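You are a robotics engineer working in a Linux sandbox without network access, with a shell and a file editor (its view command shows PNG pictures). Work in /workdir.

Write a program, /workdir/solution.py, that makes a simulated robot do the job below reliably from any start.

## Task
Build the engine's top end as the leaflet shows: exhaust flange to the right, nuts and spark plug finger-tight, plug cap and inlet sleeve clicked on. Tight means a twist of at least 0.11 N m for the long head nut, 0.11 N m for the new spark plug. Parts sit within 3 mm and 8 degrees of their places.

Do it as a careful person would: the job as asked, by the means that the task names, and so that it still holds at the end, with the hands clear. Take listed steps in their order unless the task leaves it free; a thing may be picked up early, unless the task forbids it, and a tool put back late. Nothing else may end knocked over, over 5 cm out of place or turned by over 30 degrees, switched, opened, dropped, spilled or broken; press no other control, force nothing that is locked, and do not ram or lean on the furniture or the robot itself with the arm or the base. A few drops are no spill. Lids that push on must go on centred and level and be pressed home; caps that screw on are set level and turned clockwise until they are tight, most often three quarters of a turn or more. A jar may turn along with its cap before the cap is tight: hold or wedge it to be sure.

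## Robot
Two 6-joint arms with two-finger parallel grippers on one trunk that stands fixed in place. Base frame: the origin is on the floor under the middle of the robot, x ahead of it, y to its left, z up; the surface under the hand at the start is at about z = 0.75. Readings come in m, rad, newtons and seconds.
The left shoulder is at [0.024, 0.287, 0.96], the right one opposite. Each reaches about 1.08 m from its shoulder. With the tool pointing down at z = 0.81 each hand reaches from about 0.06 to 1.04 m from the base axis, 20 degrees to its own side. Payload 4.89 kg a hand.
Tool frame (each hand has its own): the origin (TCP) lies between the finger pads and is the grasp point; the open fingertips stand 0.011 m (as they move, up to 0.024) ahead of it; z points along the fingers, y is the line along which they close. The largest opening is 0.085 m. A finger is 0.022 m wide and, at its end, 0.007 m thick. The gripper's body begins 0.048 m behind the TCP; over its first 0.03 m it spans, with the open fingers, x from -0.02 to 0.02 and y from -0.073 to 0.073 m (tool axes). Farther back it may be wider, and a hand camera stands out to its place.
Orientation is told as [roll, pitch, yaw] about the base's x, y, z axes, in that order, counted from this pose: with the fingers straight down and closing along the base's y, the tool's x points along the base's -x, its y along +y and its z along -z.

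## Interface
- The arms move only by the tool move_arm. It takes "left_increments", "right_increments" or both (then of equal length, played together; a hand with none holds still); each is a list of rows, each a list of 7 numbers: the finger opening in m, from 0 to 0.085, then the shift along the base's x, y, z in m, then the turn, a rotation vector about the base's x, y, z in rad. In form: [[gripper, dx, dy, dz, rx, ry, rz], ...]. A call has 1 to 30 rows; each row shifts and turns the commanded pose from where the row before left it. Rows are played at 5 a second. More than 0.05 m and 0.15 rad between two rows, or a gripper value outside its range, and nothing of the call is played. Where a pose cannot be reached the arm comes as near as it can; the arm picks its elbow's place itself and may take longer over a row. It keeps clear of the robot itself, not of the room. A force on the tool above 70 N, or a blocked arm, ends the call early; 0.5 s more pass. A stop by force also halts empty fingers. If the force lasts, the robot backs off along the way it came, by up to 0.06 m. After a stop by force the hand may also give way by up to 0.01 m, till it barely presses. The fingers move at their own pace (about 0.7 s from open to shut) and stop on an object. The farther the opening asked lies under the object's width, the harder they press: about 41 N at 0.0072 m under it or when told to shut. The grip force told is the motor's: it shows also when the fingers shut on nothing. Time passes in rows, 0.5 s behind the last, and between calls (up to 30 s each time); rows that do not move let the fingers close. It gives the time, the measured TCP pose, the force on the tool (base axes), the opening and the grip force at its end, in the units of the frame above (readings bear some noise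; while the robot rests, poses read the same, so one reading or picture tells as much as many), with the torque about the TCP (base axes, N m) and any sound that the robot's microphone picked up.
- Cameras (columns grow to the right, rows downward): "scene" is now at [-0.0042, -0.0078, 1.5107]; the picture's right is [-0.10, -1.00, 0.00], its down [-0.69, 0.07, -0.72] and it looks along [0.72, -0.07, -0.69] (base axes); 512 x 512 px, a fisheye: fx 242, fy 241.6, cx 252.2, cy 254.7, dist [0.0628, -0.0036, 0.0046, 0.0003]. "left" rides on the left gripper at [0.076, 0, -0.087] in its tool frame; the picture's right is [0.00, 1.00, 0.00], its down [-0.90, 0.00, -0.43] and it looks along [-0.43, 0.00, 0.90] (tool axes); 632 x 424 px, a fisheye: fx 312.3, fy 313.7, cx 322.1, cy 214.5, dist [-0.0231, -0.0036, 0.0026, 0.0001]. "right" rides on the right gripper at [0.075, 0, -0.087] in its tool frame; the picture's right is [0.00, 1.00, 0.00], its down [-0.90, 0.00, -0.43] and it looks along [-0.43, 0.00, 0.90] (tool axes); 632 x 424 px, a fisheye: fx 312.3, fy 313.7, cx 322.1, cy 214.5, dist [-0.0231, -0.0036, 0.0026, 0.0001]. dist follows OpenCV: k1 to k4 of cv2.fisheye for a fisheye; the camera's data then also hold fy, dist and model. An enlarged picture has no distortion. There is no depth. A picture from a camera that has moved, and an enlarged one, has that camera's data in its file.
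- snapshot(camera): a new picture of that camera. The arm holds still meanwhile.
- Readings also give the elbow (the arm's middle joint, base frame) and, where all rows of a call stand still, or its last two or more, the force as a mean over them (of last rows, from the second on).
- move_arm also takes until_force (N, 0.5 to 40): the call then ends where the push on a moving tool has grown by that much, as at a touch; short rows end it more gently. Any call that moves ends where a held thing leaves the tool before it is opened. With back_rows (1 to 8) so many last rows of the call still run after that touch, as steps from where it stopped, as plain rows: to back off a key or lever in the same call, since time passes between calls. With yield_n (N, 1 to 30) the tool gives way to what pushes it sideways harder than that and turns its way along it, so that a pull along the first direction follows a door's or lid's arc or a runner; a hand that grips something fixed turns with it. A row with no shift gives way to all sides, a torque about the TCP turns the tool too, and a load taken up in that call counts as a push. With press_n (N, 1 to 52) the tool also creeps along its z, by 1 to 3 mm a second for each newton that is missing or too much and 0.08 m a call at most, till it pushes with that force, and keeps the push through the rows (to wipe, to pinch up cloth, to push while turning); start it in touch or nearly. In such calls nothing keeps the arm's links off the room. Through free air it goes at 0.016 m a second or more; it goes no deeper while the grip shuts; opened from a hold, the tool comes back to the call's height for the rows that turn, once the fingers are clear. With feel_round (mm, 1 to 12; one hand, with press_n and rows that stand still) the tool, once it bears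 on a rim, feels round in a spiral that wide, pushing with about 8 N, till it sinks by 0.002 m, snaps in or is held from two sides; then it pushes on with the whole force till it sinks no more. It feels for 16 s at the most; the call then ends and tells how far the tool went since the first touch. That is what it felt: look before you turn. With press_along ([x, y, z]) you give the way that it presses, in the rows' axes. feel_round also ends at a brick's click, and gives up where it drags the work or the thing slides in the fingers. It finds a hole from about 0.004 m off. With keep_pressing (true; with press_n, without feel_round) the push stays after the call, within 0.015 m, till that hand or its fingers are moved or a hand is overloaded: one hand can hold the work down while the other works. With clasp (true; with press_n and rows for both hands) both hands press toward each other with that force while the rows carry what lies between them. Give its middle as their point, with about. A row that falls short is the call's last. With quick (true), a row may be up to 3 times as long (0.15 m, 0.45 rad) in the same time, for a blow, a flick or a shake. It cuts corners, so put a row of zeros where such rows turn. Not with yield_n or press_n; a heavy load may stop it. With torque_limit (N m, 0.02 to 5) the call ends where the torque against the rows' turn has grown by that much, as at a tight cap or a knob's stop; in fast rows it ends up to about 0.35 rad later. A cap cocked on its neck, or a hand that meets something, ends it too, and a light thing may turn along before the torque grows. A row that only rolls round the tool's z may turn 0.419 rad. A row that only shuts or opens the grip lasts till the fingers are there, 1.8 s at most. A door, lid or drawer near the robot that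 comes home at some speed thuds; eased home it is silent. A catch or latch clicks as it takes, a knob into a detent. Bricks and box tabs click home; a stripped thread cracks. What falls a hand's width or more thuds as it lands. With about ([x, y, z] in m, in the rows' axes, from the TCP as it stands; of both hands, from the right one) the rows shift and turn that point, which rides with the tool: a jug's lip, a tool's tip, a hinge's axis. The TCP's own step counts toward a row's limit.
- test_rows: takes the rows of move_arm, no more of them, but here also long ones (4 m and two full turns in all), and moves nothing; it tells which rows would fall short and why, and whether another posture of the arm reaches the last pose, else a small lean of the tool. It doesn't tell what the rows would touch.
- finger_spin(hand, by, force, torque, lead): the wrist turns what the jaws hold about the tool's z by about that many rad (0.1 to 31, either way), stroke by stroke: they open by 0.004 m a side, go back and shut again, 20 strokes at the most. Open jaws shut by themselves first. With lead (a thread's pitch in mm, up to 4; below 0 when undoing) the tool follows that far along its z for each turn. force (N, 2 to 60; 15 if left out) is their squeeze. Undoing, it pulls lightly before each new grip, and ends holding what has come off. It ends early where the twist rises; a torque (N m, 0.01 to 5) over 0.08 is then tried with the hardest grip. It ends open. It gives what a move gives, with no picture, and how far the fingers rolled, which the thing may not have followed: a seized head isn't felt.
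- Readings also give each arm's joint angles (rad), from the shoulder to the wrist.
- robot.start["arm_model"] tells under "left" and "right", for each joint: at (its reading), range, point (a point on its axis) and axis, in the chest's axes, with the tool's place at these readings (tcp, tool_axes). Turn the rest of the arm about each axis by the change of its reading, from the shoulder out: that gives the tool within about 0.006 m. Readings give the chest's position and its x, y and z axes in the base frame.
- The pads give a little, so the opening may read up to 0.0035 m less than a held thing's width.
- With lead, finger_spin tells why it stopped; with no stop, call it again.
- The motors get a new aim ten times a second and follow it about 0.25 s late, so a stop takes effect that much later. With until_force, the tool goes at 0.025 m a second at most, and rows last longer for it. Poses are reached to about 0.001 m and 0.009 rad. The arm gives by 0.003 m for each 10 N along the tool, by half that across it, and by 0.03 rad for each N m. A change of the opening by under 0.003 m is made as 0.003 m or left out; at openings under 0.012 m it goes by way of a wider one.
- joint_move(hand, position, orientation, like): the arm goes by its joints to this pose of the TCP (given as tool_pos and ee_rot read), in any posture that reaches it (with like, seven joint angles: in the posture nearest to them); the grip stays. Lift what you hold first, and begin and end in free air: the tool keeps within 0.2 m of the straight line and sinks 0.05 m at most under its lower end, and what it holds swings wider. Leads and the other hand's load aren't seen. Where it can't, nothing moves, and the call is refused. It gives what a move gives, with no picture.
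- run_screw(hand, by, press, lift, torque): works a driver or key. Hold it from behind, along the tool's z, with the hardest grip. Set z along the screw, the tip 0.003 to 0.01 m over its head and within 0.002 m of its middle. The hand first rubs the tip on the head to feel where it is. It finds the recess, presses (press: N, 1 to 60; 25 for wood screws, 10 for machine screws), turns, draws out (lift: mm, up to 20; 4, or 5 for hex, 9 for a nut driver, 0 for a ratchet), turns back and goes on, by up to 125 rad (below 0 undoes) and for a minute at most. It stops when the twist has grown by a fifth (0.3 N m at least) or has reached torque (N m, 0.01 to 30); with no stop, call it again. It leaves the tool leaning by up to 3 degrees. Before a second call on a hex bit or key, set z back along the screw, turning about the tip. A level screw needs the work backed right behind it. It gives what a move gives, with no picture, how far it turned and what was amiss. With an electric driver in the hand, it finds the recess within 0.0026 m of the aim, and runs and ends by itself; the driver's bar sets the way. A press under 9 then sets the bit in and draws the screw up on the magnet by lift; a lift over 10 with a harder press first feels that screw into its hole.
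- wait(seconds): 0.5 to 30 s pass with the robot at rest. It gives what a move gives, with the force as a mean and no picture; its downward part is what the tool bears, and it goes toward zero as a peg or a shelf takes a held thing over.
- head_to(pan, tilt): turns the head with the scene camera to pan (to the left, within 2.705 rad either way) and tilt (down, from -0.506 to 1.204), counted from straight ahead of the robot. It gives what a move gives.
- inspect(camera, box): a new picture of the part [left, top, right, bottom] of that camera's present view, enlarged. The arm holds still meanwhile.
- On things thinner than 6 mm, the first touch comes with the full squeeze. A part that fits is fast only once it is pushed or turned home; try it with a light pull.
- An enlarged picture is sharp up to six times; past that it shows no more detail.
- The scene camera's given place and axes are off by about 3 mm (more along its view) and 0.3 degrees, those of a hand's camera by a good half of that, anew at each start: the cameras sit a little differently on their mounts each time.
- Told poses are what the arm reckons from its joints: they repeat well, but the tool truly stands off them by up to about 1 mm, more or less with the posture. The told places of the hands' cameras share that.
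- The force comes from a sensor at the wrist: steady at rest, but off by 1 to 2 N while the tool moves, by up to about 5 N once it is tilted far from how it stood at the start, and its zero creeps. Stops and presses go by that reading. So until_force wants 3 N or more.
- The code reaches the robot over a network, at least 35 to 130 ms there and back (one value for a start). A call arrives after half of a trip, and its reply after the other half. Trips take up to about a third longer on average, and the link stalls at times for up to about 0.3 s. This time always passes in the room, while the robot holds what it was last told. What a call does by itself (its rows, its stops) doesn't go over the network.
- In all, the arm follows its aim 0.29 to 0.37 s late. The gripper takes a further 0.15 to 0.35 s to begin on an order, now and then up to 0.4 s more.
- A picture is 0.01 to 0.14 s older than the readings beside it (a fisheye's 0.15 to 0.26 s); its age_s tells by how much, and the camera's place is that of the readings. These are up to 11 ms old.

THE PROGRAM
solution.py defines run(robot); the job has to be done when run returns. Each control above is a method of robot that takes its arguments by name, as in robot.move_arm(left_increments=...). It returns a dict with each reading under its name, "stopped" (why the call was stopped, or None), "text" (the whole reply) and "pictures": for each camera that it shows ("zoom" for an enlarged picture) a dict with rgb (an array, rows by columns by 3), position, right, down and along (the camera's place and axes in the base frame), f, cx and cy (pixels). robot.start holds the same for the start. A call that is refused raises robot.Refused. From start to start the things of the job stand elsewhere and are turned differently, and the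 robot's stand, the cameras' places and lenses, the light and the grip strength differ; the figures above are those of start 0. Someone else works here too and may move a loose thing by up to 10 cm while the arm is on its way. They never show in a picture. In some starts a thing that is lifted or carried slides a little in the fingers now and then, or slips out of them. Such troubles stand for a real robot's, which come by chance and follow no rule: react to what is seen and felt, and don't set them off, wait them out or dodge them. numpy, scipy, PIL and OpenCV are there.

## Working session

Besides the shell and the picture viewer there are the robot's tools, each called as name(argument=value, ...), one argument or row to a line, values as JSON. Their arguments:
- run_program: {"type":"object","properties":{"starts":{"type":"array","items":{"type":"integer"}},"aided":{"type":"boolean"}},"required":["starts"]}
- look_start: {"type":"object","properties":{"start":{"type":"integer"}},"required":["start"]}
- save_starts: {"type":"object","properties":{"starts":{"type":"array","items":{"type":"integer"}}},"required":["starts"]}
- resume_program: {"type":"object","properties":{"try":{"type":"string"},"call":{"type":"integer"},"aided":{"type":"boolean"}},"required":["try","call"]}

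Start 0 reads:
clock: 0.0
left_tool_pos: [0.539, 0.1538, 1.1236]
left_ee_rot: [0.0, 0.0, 0.0]
left_force: [0.0, 0.0, 0.0]
left_moment: [0.0, 0.0, 0.0]
left_finger_gap: 0.0852
left_finger_force: 0.2
left_joint angles: [0.26, 0.094, 0.0, 1.522, 1.616, 1.571, 0.26]
left_elbow: [0.0971, 0.4031, 1.3829]
right_tool_pos: [0.5966, -0.4029, 1.1389]
right_ee_rot: [0.0, 0.0, 0.0]
right_force: [0.0, 0.0, 0.0]
right_moment: [0.0, 0.0, 0.0]
right_finger_gap: 0.0852
right_finger_force: 0.0
right_joint angles: [-0.22, 0.066, 0.0, 1.513, 1.578, 1.571, -0.22]
right_elbow: [0.0888, -0.4191, 1.3839]
chest position: [-0.0, -0.0001, 0.9601]
chest axes: [[1.0, 0.0, 0.0], [0.0, 1.0, 0.0], [0.0, 0.0, 1.0]]
head pan, tilt: [-0.096, 0.766]
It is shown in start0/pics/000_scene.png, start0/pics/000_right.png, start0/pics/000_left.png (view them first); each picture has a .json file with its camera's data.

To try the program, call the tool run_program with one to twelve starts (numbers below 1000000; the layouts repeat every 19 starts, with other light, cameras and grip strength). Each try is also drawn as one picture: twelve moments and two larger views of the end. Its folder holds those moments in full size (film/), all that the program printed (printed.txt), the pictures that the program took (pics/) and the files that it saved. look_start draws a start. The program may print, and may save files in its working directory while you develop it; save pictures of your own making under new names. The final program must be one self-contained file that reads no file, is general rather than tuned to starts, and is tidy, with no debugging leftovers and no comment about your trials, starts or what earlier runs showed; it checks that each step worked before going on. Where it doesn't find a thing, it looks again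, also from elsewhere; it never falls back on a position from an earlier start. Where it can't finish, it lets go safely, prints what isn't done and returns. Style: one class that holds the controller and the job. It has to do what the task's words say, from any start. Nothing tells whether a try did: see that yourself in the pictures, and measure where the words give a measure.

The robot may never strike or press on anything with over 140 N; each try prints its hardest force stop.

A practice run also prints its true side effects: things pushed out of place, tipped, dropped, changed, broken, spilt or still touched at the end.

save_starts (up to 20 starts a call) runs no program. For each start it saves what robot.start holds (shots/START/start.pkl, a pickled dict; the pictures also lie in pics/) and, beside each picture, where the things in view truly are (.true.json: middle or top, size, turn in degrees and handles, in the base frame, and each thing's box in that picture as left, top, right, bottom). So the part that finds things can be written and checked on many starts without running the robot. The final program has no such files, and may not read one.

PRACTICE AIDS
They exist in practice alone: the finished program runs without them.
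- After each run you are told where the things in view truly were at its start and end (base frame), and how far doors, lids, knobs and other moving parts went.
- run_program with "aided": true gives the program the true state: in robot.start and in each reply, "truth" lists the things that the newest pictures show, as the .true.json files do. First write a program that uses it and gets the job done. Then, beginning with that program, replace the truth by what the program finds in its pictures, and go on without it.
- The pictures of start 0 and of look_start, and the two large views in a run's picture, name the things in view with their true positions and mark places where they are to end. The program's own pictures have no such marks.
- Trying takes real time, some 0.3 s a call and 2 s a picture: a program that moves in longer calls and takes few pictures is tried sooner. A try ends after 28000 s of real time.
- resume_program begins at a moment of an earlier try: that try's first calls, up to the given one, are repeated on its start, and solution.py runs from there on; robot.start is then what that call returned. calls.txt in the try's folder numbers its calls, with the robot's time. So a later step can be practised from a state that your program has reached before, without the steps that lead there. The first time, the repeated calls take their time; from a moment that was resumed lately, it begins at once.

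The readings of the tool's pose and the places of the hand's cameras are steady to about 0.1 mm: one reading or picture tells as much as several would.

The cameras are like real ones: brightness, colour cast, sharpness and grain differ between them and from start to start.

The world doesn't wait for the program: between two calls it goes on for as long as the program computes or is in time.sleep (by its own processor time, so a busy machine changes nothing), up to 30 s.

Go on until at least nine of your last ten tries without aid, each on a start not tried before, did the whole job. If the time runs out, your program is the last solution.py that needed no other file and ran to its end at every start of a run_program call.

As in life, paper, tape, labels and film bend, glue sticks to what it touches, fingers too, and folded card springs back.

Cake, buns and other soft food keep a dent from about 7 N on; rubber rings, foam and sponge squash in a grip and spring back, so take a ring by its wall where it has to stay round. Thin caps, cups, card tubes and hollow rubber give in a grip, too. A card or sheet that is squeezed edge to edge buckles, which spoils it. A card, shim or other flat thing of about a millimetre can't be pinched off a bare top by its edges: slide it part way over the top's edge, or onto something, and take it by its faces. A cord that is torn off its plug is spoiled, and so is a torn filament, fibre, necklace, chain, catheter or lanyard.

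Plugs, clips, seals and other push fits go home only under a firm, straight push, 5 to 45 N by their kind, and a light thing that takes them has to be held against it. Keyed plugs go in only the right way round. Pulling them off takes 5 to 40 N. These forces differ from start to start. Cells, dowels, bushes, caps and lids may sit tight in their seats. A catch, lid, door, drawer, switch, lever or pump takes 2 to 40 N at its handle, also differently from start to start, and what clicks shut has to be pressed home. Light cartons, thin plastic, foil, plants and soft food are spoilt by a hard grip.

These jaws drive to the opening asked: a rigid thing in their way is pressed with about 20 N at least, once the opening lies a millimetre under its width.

```bash
cd /workdir && ls -laR . | head -50 && cat start0/pics/*.json && nproc && python3 -c "import cv2, scipy, numpy; print(cv2.__version__, scipy.__version__, numpy.__version__)"; python3 --version
```

```text
.:
total 16
drwxr-xr-x  4 agent agent 4096 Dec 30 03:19 .
drwxr-xr-x 22 root  root  4096 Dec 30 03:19 ..
drwxr-xr-x  2 agent agent 4096 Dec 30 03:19 pics
drwxr-xr-x  3 agent agent 4096 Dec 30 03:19 start0

./pics:
total 8
drwxr-xr-x 2 agent agent 4096 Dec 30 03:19 .
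drwxr-xr-x 4 agent agent 4096 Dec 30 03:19 ..

./start0:
total 12
drwxr-xr-x 3 agent agent 4096 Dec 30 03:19 .
drwxr-xr-x 4 agent agent 4096 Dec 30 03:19 ..
drwxr-xr-x 2 agent agent 4096 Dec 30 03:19 pics

./start0/pics:
total 1088
drwxr-xr-x 2 agent agent   4096 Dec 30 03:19 .
drwxr-xr-x 3 agent agent   4096 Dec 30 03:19 ..
-rw-r--r-- 1 agent agent    271 Jan  1  1970 000_left.json
-rw-r--r-- 1 agent agent 397197 Jan  1  1970 000_left.png
-rw-r--r-- 1 agent agent    273 Jan  1  1970 000_right.json
-rw-r--r-- 1 agent agent 341828 Jan  1  1970 000_right.png
-rw-r--r-- 1 agent agent    275 Jan  1  1970 000_scene.json
-rw-r--r-- 1 agent agent 351373 Jan  1  1970 000_scene.png
{"position": [0.4625, 0.1541, 1.2105], "right": [0.0005, 1.0, 0.0002], "down": [0.9024, -0.0005, 0.431], "along": [0.431, -0.0001, -0.9024], "f": 312.3, "cx": 322.1, "cy": 214.5, "fy": 313.7, "dist": [-0.0231, -0.0036, 0.0026, 0.0001], "model": "fisheye", "age_s": 0.203}{"position": [0.5212, -0.4023, 1.2274], "right": [0.0001, 1.0, 0.0004], "down": [0.9026, -0.0003, 0.4306], "along": [0.4306, 0.0003, -0.9026], "f": 312.3, "cx": 322.1, "cy": 214.5, "fy": 313.7, "dist": [-0.0231, -0.0036, 0.0026, 0.0001], "model": "fisheye", "age_s": 0.182}{"position": [-0.0042, -0.0078, 1.5107], "right": [-0.0951, -0.9955, 0.0], "down": [-0.69, 0.0659, -0.7208], "along": [0.7175, -0.0686, -0.6931], "f": 242.0, "cx": 252.2, "cy": 254.7, "fy": 241.6, "dist": [0.0628, -0.0036, 0.0046, 0.0003], "model": "fisheye", "age_s": 0.193}2
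4.12.0 1.16.1 2.3.5
Python 3.13.15
```

View /workdir/start0/pics/000_scene.png

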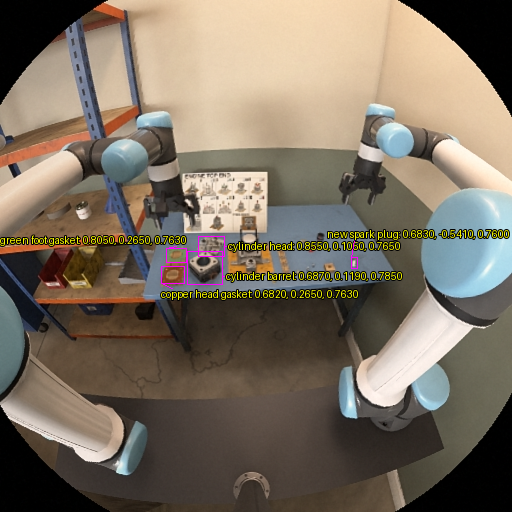

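View /workdir/start0/pics/000_left.png

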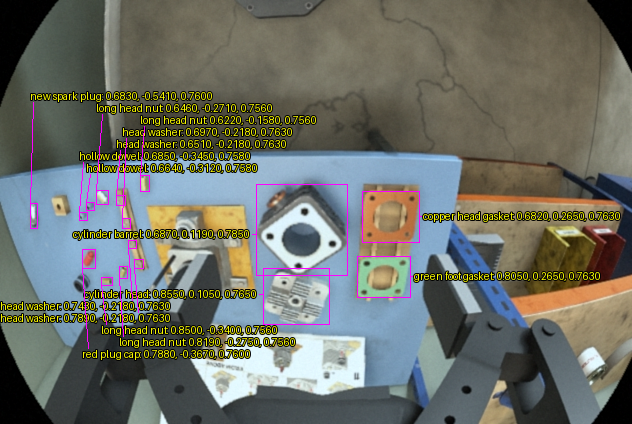

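View /workdir/start0/pics/000_right.png

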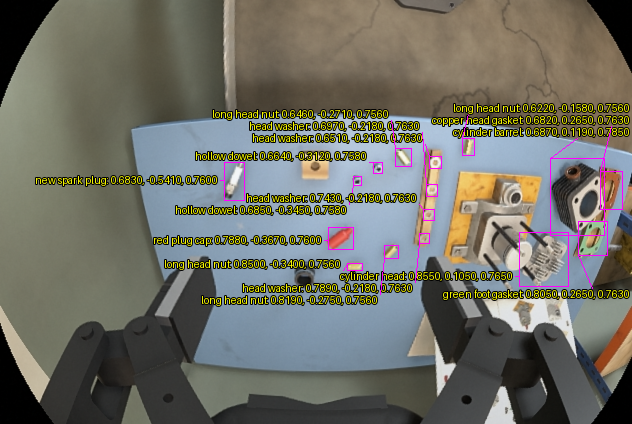

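save_starts(
  starts=[0,1,2,3,4,5,6,7,8,9,10,11,12,13,14,15,16,17,18],
)

```text
shots/0: start.pkl, pics/000_scene.true.json, pics/000_right.true.json, pics/000_left.true.json
shots/1: start.pkl, pics/000_scene.true.json, pics/000_right.true.json, pics/000_left.true.json
shots/2: start.pkl, pics/000_scene.true.json, pics/000_right.true.json, pics/000_left.true.json
shots/3: start.pkl, pics/000_scene.true.json, pics/000_right.true.json, pics/000_left.true.json
shots/4: start.pkl, pics/000_scene.true.json, pics/000_right.true.json, pics/000_left.true.json
shots/5: start.pkl, pics/000_scene.true.json, pics/000_right.true.json, pics/000_left.true.json
shots/6: start.pkl, pics/000_scene.true.json, pics/000_right.true.json, pics/000_left.true.json
shots/7: start.pkl, pics/000_scene.true.json, pics/000_right.true.json, pics/000_left.true.json
shots/8: start.pkl, pics/000_scene.true.json, pics/000_right.true.json, pics/000_left.true.json
shots/9: start.pkl, pics/000_scene.true.json, pics/000_right.true.json, pics/000_left.true.json
shots/10: start.pkl, pics/000_scene.true.json, pics/000_right.true.json, pics/000_left.true.json
shots/11: start.pkl, pics/000_scene.true.json, pics/000_right.true.json, pics/000_left.true.json
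shots/12: start.pkl, pics/000_scene.true.json, pics/000_right.true.json, pics/000_left.true.json
shots/13: start.pkl, pics/000_scene.true.json, pics/000_right.true.json, pics/000_left.true.json
shots/14: start.pkl, pics/000_scene.true.json, pics/000_right.true.json, pics/000_left.true.json
shots/15: start.pkl, pics/000_scene.true.json, pics/000_right.true.json, pics/000_left.true.json
shots/16: start.pkl, pics/000_scene.true.json, pics/000_right.true.json, pics/000_left.true.json
shots/17: start.pkl, pics/000_scene.true.json, pics/000_right.true.json, pics/000_left.true.json
shots/18: start.pkl, pics/000_scene.true.json, pics/000_right.true.json, pics/000_left.true.json
```

```bash
cd /workdir && ls -R shots/0; cat shots/0/pics/*.true.json; python3 -c "
import pickle
d=pickle.load(open('shots/0/start.pkl','rb'))
for k,v in d.items():
    if k=='pictures':
        for c,p in v.items():
            print(c,{kk:(vv if kk!='rgb' else vv.shape) for kk,vv in p.items()})
    else: print(k,repr(v))
"
```

```text
shots/0:
pics
start.pkl

shots/0/pics:
000_left.json
000_left.png
000_left.true.json
000_right.json
000_right.png
000_right.true.json
000_scene.json
000_scene.png
000_scene.true.json
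{"time_s": 0.0, "things": [{"name": "green foot gasket", "centre": [0.805, 0.265, 0.763], "size": [0.09, 0.09, 0.002], "yaw": -90.0, "tilt": 0, "foot_top_z": [0.762, 0.763], "box": [357, 256, 410, 297]}, {"name": "cylinder barrel", "centre": [0.687, 0.119, 0.785], "size": [0.118, 0.104, 0.07], "yaw": -142.0, "tilt": 0, "foot_top_z": [0.75, 0.82], "box": [256, 184, 347, 275]}, {"name": "copper head gasket", "centre": [0.682, 0.265, 0.763], "size": [0.09, 0.09, 0.002], "yaw": -90.0, "tilt": 0, "foot_top_z": [0.762, 0.763], "box": [362, 191, 419, 242]}, {"name": "cylinder head", "centre": [0.855, 0.105, 0.765], "size": [0.104, 0.104, 0.03], "yaw": 160.0, "tilt": 0, "foot_top_z": [0.75, 0.78], "box": [263, 268, 329, 324]}, {"name": "hollow dowel", "centre": [0.664, -0.312, 0.758], "size": [0.012, 0.012, 0.016], "yaw": -89.0, "tilt": 0, "foot_top_z": [0.75, 0.766], "box": [86, 202, 94, 210]}, {"name": "hollow dowel", "centre": [0.685, -0.345, 0.758], "size": [0.012, 0.012, 0.016], "yaw": 71.0, "tilt": 0, "foot_top_z": [0.75, 0.766], "box": [79, 212, 87, 220]}, {"name": "head washer", "centre": [0.743, -0.218, 0.763], "size": [0.019, 0.019, 0.002], "yaw": -90.0, "tilt": 0, "foot_top_z": [0.762, 0.764], "box": [128, 240, 136, 248]}, {"name": "head washer", "centre": [0.651, -0.218, 0.763], "size": [0.019, 0.019, 0.002], "yaw": -90.0, "tilt": 0, "foot_top_z": [0.762, 0.764], "box": [116, 195, 125, 205]}, {"name": "head washer", "centre": [0.697, -0.218, 0.763], "size": [0.019, 0.019, 0.002], "yaw": -90.0, "tilt": 0, "foot_top_z": [0.762, 0.764], "box": [122, 218, 130, 228]}, {"name": "head washer", "centre": [0.789, -0.218, 0.763], "size": [0.019, 0.019, 0.002], "yaw": -90.0, "tilt": 0, "foot_top_z": [0.762, 0.764], "box": [134, 259, 143, 268]}, {"name": "long head nut", "centre":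 [0.622, -0.158, 0.756], "size": [0.015, 0.013, 0.024], "yaw": 84.0, "tilt": 90, "foot_top_z": [0.75, 0.763], "box": [140, 175, 149, 191]}, {"name": "long head nut", "centre": [0.646, -0.271, 0.756], "size": [0.015, 0.013, 0.024], "yaw": 130.0, "tilt": 90, "foot_top_z": [0.75, 0.763], "box": [96, 190, 108, 204]}, {"name": "long head nut", "centre": [0.85, -0.34, 0.756], "size": [0.015, 0.013, 0.024], "yaw": 0.0, "tilt": 90, "foot_top_z": [0.75, 0.763], "box": [101, 277, 112, 285]}, {"name": "long head nut", "centre": [0.819, -0.275, 0.756], "size": [0.015, 0.013, 0.024], "yaw": 53.0, "tilt": 90, "foot_top_z": [0.75, 0.763], "box": [119, 266, 127, 278]}, {"name": "new spark plug", "centre": [0.683, -0.541, 0.76], "size": [0.024, 0.021, 0.066], "yaw": -117.0, "tilt": 90, "foot_top_z": [0.75, 0.771], "box": [30, 203, 37, 228]}, {"name": "red plug cap", "centre": [0.788, -0.367, 0.76], "size": [0.02, 0.02, 0.046], "yaw": -49.0, "tilt": 90, "foot_top_z": [0.75, 0.77], "box": [82, 249, 95, 268]}]}{"time_s": 0.0, "things": [{"name": "green foot gasket", "centre": [0.805, 0.265, 0.763], "size": [0.09, 0.09, 0.002], "yaw": -90.0, "tilt": 0, "foot_top_z": [0.762, 0.763], "box": [578, 221, 607, 255]}, {"name": "cylinder barrel", "centre": [0.687, 0.119, 0.785], "size": [0.118, 0.104, 0.07], "yaw": -142.0, "tilt": 0, "foot_top_z": [0.75, 0.82], "box": [550, 158, 604, 235]}, {"name": "copper head gasket", "centre": [0.682, 0.265, 0.763], "size": [0.09, 0.09, 0.002], "yaw": -90.0, "tilt": 0, "foot_top_z": [0.762, 0.763], "box": [600, 171, 622, 209]}, {"name": "cylinder head", "centre": [0.855, 0.105, 0.765], "size": [0.104, 0.104, 0.03], "yaw": 160.0, "tilt": 0, "foot_top_z": [0.75, 0.78], "box": [519, 232, 568, 286]}, {"name": "hollow dowel", "centre": [0.664, -0.312, 0.758], "size":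 [0.012, 0.012, 0.016], "yaw": -89.0, "tilt": 0, "foot_top_z": [0.75, 0.766], "box": [373, 162, 382, 173]}, {"name": "hollow dowel", "centre": [0.685, -0.345, 0.758], "size": [0.012, 0.012, 0.016], "yaw": 71.0, "tilt": 0, "foot_top_z": [0.75, 0.766], "box": [353, 176, 361, 185]}, {"name": "head washer", "centre": [0.743, -0.218, 0.763], "size": [0.019, 0.019, 0.002], "yaw": -90.0, "tilt": 0, "foot_top_z": [0.762, 0.764], "box": [423, 209, 434, 220]}, {"name": "head washer", "centre": [0.651, -0.218, 0.763], "size": [0.019, 0.019, 0.002], "yaw": -90.0, "tilt": 0, "foot_top_z": [0.762, 0.764], "box": [429, 156, 441, 168]}, {"name": "head washer", "centre": [0.697, -0.218, 0.763], "size": [0.019, 0.019, 0.002], "yaw": -90.0, "tilt": 0, "foot_top_z": [0.762, 0.764], "box": [426, 184, 437, 196]}, {"name": "head washer", "centre": [0.789, -0.218, 0.763], "size": [0.019, 0.019, 0.002], "yaw": -90.0, "tilt": 0, "foot_top_z": [0.762, 0.764], "box": [419, 233, 429, 243]}, {"name": "long head nut", "centre": [0.622, -0.158, 0.756], "size": [0.015, 0.013, 0.024], "yaw": 84.0, "tilt": 90, "foot_top_z": [0.75, 0.763], "box": [462, 138, 474, 155]}, {"name": "long head nut", "centre": [0.646, -0.271, 0.756], "size": [0.015, 0.013, 0.024], "yaw": 130.0, "tilt": 90, "foot_top_z": [0.75, 0.763], "box": [395, 148, 411, 166]}, {"name": "long head nut", "centre": [0.85, -0.34, 0.756], "size": [0.015, 0.013, 0.024], "yaw": 0.0, "tilt": 90, "foot_top_z": [0.75, 0.763], "box": [347, 263, 362, 270]}, {"name": "long head nut", "centre": [0.819, -0.275, 0.756], "size": [0.015, 0.013, 0.024], "yaw": 53.0, "tilt": 90, "foot_top_z": [0.75, 0.763], "box": [384, 245, 398, 258]}, {"name": "new spark plug", "centre": [0.683, -0.541, 0.76], "size": [0.024, 0.021, 0.066], "yaw": -117.0, "tilt": 90, "foot_top_z":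 [0.75, 0.771], "box": [224, 162, 244, 200]}, {"name": "red plug cap", "centre": [0.788, -0.367, 0.76], "size": [0.02, 0.02, 0.046], "yaw": -49.0, "tilt": 90, "foot_top_z": [0.75, 0.77], "box": [328, 227, 353, 249]}]}{"time_s": 0.0, "things": [{"name": "green foot gasket", "centre": [0.805, 0.265, 0.763], "size": [0.09, 0.09, 0.002], "yaw": -90.0, "tilt": 0, "foot_top_z": [0.762, 0.763], "box": [166, 248, 186, 262]}, {"name": "cylinder barrel", "centre": [0.687, 0.119, 0.785], "size": [0.118, 0.104, 0.07], "yaw": -142.0, "tilt": 0, "foot_top_z": [0.75, 0.82], "box": [187, 251, 222, 284]}, {"name": "copper head gasket", "centre": [0.682, 0.265, 0.763], "size": [0.09, 0.09, 0.002], "yaw": -90.0, "tilt": 0, "foot_top_z": [0.762, 0.763], "box": [161, 266, 184, 283]}, {"name": "cylinder head", "centre": [0.855, 0.105, 0.765], "size": [0.104, 0.104, 0.03], "yaw": 160.0, "tilt": 0, "foot_top_z": [0.75, 0.78], "box": [198, 236, 224, 256]}, {"name": "hollow dowel", "centre": [0.664, -0.312, 0.758], "size": [0.012, 0.012, 0.016], "yaw": -89.0, "tilt": 0, "foot_top_z": [0.75, 0.766]}, {"name": "hollow dowel", "centre": [0.685, -0.345, 0.758], "size": [0.012, 0.012, 0.016], "yaw": 71.0, "tilt": 0, "foot_top_z": [0.75, 0.766]}, {"name": "head washer", "centre": [0.743, -0.218, 0.763], "size": [0.019, 0.019, 0.002], "yaw": -90.0, "tilt": 0, "foot_top_z": [0.762, 0.764]}, {"name": "head washer", "centre": [0.651, -0.218, 0.763], "size": [0.019, 0.019, 0.002], "yaw": -90.0, "tilt": 0, "foot_top_z": [0.762, 0.764]}, {"name": "head washer", "centre": [0.697, -0.218, 0.763], "size": [0.019, 0.019, 0.002], "yaw": -90.0, "tilt": 0, "foot_top_z": [0.762, 0.764]}, {"name": "head washer", "centre": [0.789, -0.218, 0.763], "size": [0.019, 0.019, 0.002], "yaw": -90.0, "tilt": 0, "foot_top_z": [0.762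, 0.764]}, {"name": "long head nut", "centre": [0.622, -0.158, 0.756], "size": [0.015, 0.013, 0.024], "yaw": 84.0, "tilt": 90, "foot_top_z": [0.75, 0.763]}, {"name": "long head nut", "centre": [0.646, -0.271, 0.756], "size": [0.015, 0.013, 0.024], "yaw": 130.0, "tilt": 90, "foot_top_z": [0.75, 0.763]}, {"name": "long head nut", "centre": [0.85, -0.34, 0.756], "size": [0.015, 0.013, 0.024], "yaw": 0.0, "tilt": 90, "foot_top_z": [0.75, 0.763]}, {"name": "long head nut", "centre": [0.819, -0.275, 0.756], "size": [0.015, 0.013, 0.024], "yaw": 53.0, "tilt": 90, "foot_top_z": [0.75, 0.763]}, {"name": "new spark plug", "centre": [0.683, -0.541, 0.76], "size": [0.024, 0.021, 0.066], "yaw": -117.0, "tilt": 90, "foot_top_z": [0.75, 0.771], "box": [351, 257, 357, 268]}, {"name": "red plug cap", "centre": [0.788, -0.367, 0.76], "size": [0.02, 0.02, 0.046], "yaw": -49.0, "tilt": 90, "foot_top_z": [0.75, 0.77]}]}stopped None
text 'clock: 0.0\nleft_tool_pos: [0.539, 0.1538, 1.1236]\nleft_ee_rot: [0.0, 0.0, 0.0]\nleft_force: [0.0, 0.0, 0.0]\nleft_moment: [0.0, 0.0, 0.0]\nleft_finger_gap: 0.0852\nleft_finger_force: 0.2\nleft_joint angles: [0.26, 0.094, 0.0, 1.522, 1.616, 1.571, 0.26]\nleft_elbow: [0.0971, 0.4031, 1.3829]\nright_tool_pos: [0.5966, -0.4029, 1.1389]\nright_ee_rot: [0.0, 0.0, 0.0]\nright_force: [0.0, 0.0, 0.0]\nright_moment: [0.0, 0.0, 0.0]\nright_finger_gap: 0.0852\nright_finger_force: 0.0\nright_joint angles: [-0.22, 0.066, 0.0, 1.513, 1.578, 1.571, -0.22]\nright_elbow: [0.0888, -0.4191, 1.3839]\nchest position: [-0.0, -0.0001, 0.9601]\nchest axes: [[1.0, 0.0, 0.0], [0.0, 1.0, 0.0], [0.0, 0.0, 1.0]]\nhead pan, tilt: [-0.096, 0.766]'
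clock 0.0
left_tool_pos [0.539, 0.1538, 1.1236]
left_ee_rot [0.0, 0.0, 0.0]
left_force [0.0, 0.0, 0.0]
left_moment [0.0, 0.0, 0.0]
left_finger_gap 0.0852
left_finger_force 0.2
left_joint angles [0.26, 0.094, 0.0, 1.522, 1.616, 1.571, 0.26]
left_elbow [0.0971, 0.4031, 1.3829]
right_tool_pos [0.5966, -0.4029, 1.1389]
right_ee_rot [0.0, 0.0, 0.0]
right_force [0.0, 0.0, 0.0]
right_moment [0.0, 0.0, 0.0]
right_finger_gap 0.0852
right_finger_force 0.0
right_joint angles [-0.22, 0.066, 0.0, 1.513, 1.578, 1.571, -0.22]
right_elbow [0.0888, -0.4191, 1.3839]
chest position [-0.0, -0.0001, 0.9601]
chest axes [[1.0, 0.0, 0.0], [0.0, 1.0, 0.0], [0.0, 0.0, 1.0]]
head pan, tilt [-0.096, 0.766]
scene {'position': array([-0.0042, -0.0078,  1.5107]), 'right': array([-0.0951, -0.9955,  0.    ]), 'down': array([-0.69  ,  0.0659, -0.7208]), 'along': array([ 0.7175, -0.0686, -0.6931]), 'f': 242.0, 'cx': 252.2, 'cy': 254.7, 'fy': 241.6, 'dist': array([ 0.0628, -0.0036,  0.0046,  0.0003]), 'model': 'fisheye', 'age_s': 0.193, 'rgb': (512, 512, 3)}
right {'position': array([ 0.5212, -0.4023,  1.2274]), 'right': array([1.e-04, 1.e+00, 4.e-04]), 'down': array([ 9.026e-01, -3.000e-04,  4.306e-01]), 'along': array([ 4.306e-01,  3.000e-04, -9.026e-01]), 'f': 312.3, 'cx': 322.1, 'cy': 214.5, 'fy': 313.7, 'dist': array([-0.0231, -0.0036,  0.0026,  0.0001]), 'model': 'fisheye', 'age_s': 0.182, 'rgb': (424, 632, 3)}
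left {'position': array([0.4625, 0.1541, 1.2105]), 'right': array([5.e-04, 1.e+00, 2.e-04]), 'down': array([ 9.024e-01, -5.000e-04,  4.310e-01]), 'along': array([ 4.310e-01, -1.000e-04, -9.024e-01]), 'f': 312.3, 'cx': 322.1, 'cy': 214.5, 'fy': 313.7, 'dist': array([-0.0231, -0.0036,  0.0026,  0.0001]), 'model': 'fisheye', 'age_s': 0.203, 'rgb': (424, 632, 3)}
arm_model {'left': {'at': [0.26023, 0.09355, 0.0, 1.52175, 1.61565, 1.57062, 0.26023], 'range': [[-2.96706, 2.96706], [-1.65806, 1.95477], [0.0, 0.0], [0.03491, 2.86234], [-1.15192, 4.76475], [-2.96706, 2.96706], [-3.05433, 3.05433]], 'point': [[0.06, 0.42, 0.0], [0.0245, 0.2866, 0.0], [0.0245, 0.2866, 0.0], [0.0966, 0.403, 0.4231], [0.475, 0.3023, 0.4057], [0.4424, 0.1795, 0.4057], [0.539, 0.1538, 0.3057]], 'axis': [[0.0, 0.0, -1.0], [0.2572, 0.9663, 0.0], [0.0, 0.0, 0.0], [0.2572, 0.9663, 0.0], [-0.2572, -0.9663, 0.0], [0.9663, -0.2572, 0.0003], [-0.0003, 0.0002, 1.0]], 'slides': [False, False, False, False, False, False, False], 'tcp': [0.5391, 0.1538, 0.1637], 'tool_axes': [[-1.0, -0.0001, -0.0003], [-0.0001, 1.0, -0.0002], [0.0003, -0.0002, -1.0]]}, 'right': {'at': [-0.22026, 0.06615, 0.0, 1.51233, 1.57813, 1.57097, -0.22061], 'range': [[-2.96706, 2.96706], [-1.65806, 1.95477], [0.0, 0.0], [0.03491, 2.86234], [-1.15192, 4.76475], [-2.96706, 2.96706], [-3.05433, 3.05433]], 'point': [[0.06, -0.42, 0.0], [0.0901, -0.2853, 0.0], [0.0901, -0.2853, 0.0], [0.0889, -0.4193, 0.4241], [0.4714, -0.5049, 0.4211], [0.4992, -0.381, 0.4211], [0.5967, -0.4028, 0.3211]], 'axis': [[0.0, 0.0, 1.0], [0.2184, 0.9759, 0.0], [0.0, 0.0, 0.0], [0.2184, 0.9759, 0.0], [-0.2184, -0.9759, 0.0], [-0.9759, 0.2184, 0.0002], [-0.0003, -0.0001, -1.0]], 'slides': [False, False, False, False, False, False, False], 'tcp': [0.5967, -0.4029, 0.179],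 'tool_axes': [[-1.0, -0.0004, 0.0003], [-0.0004, 1.0, -0.0001], [-0.0003, -0.0001, -1.0]]}}
```

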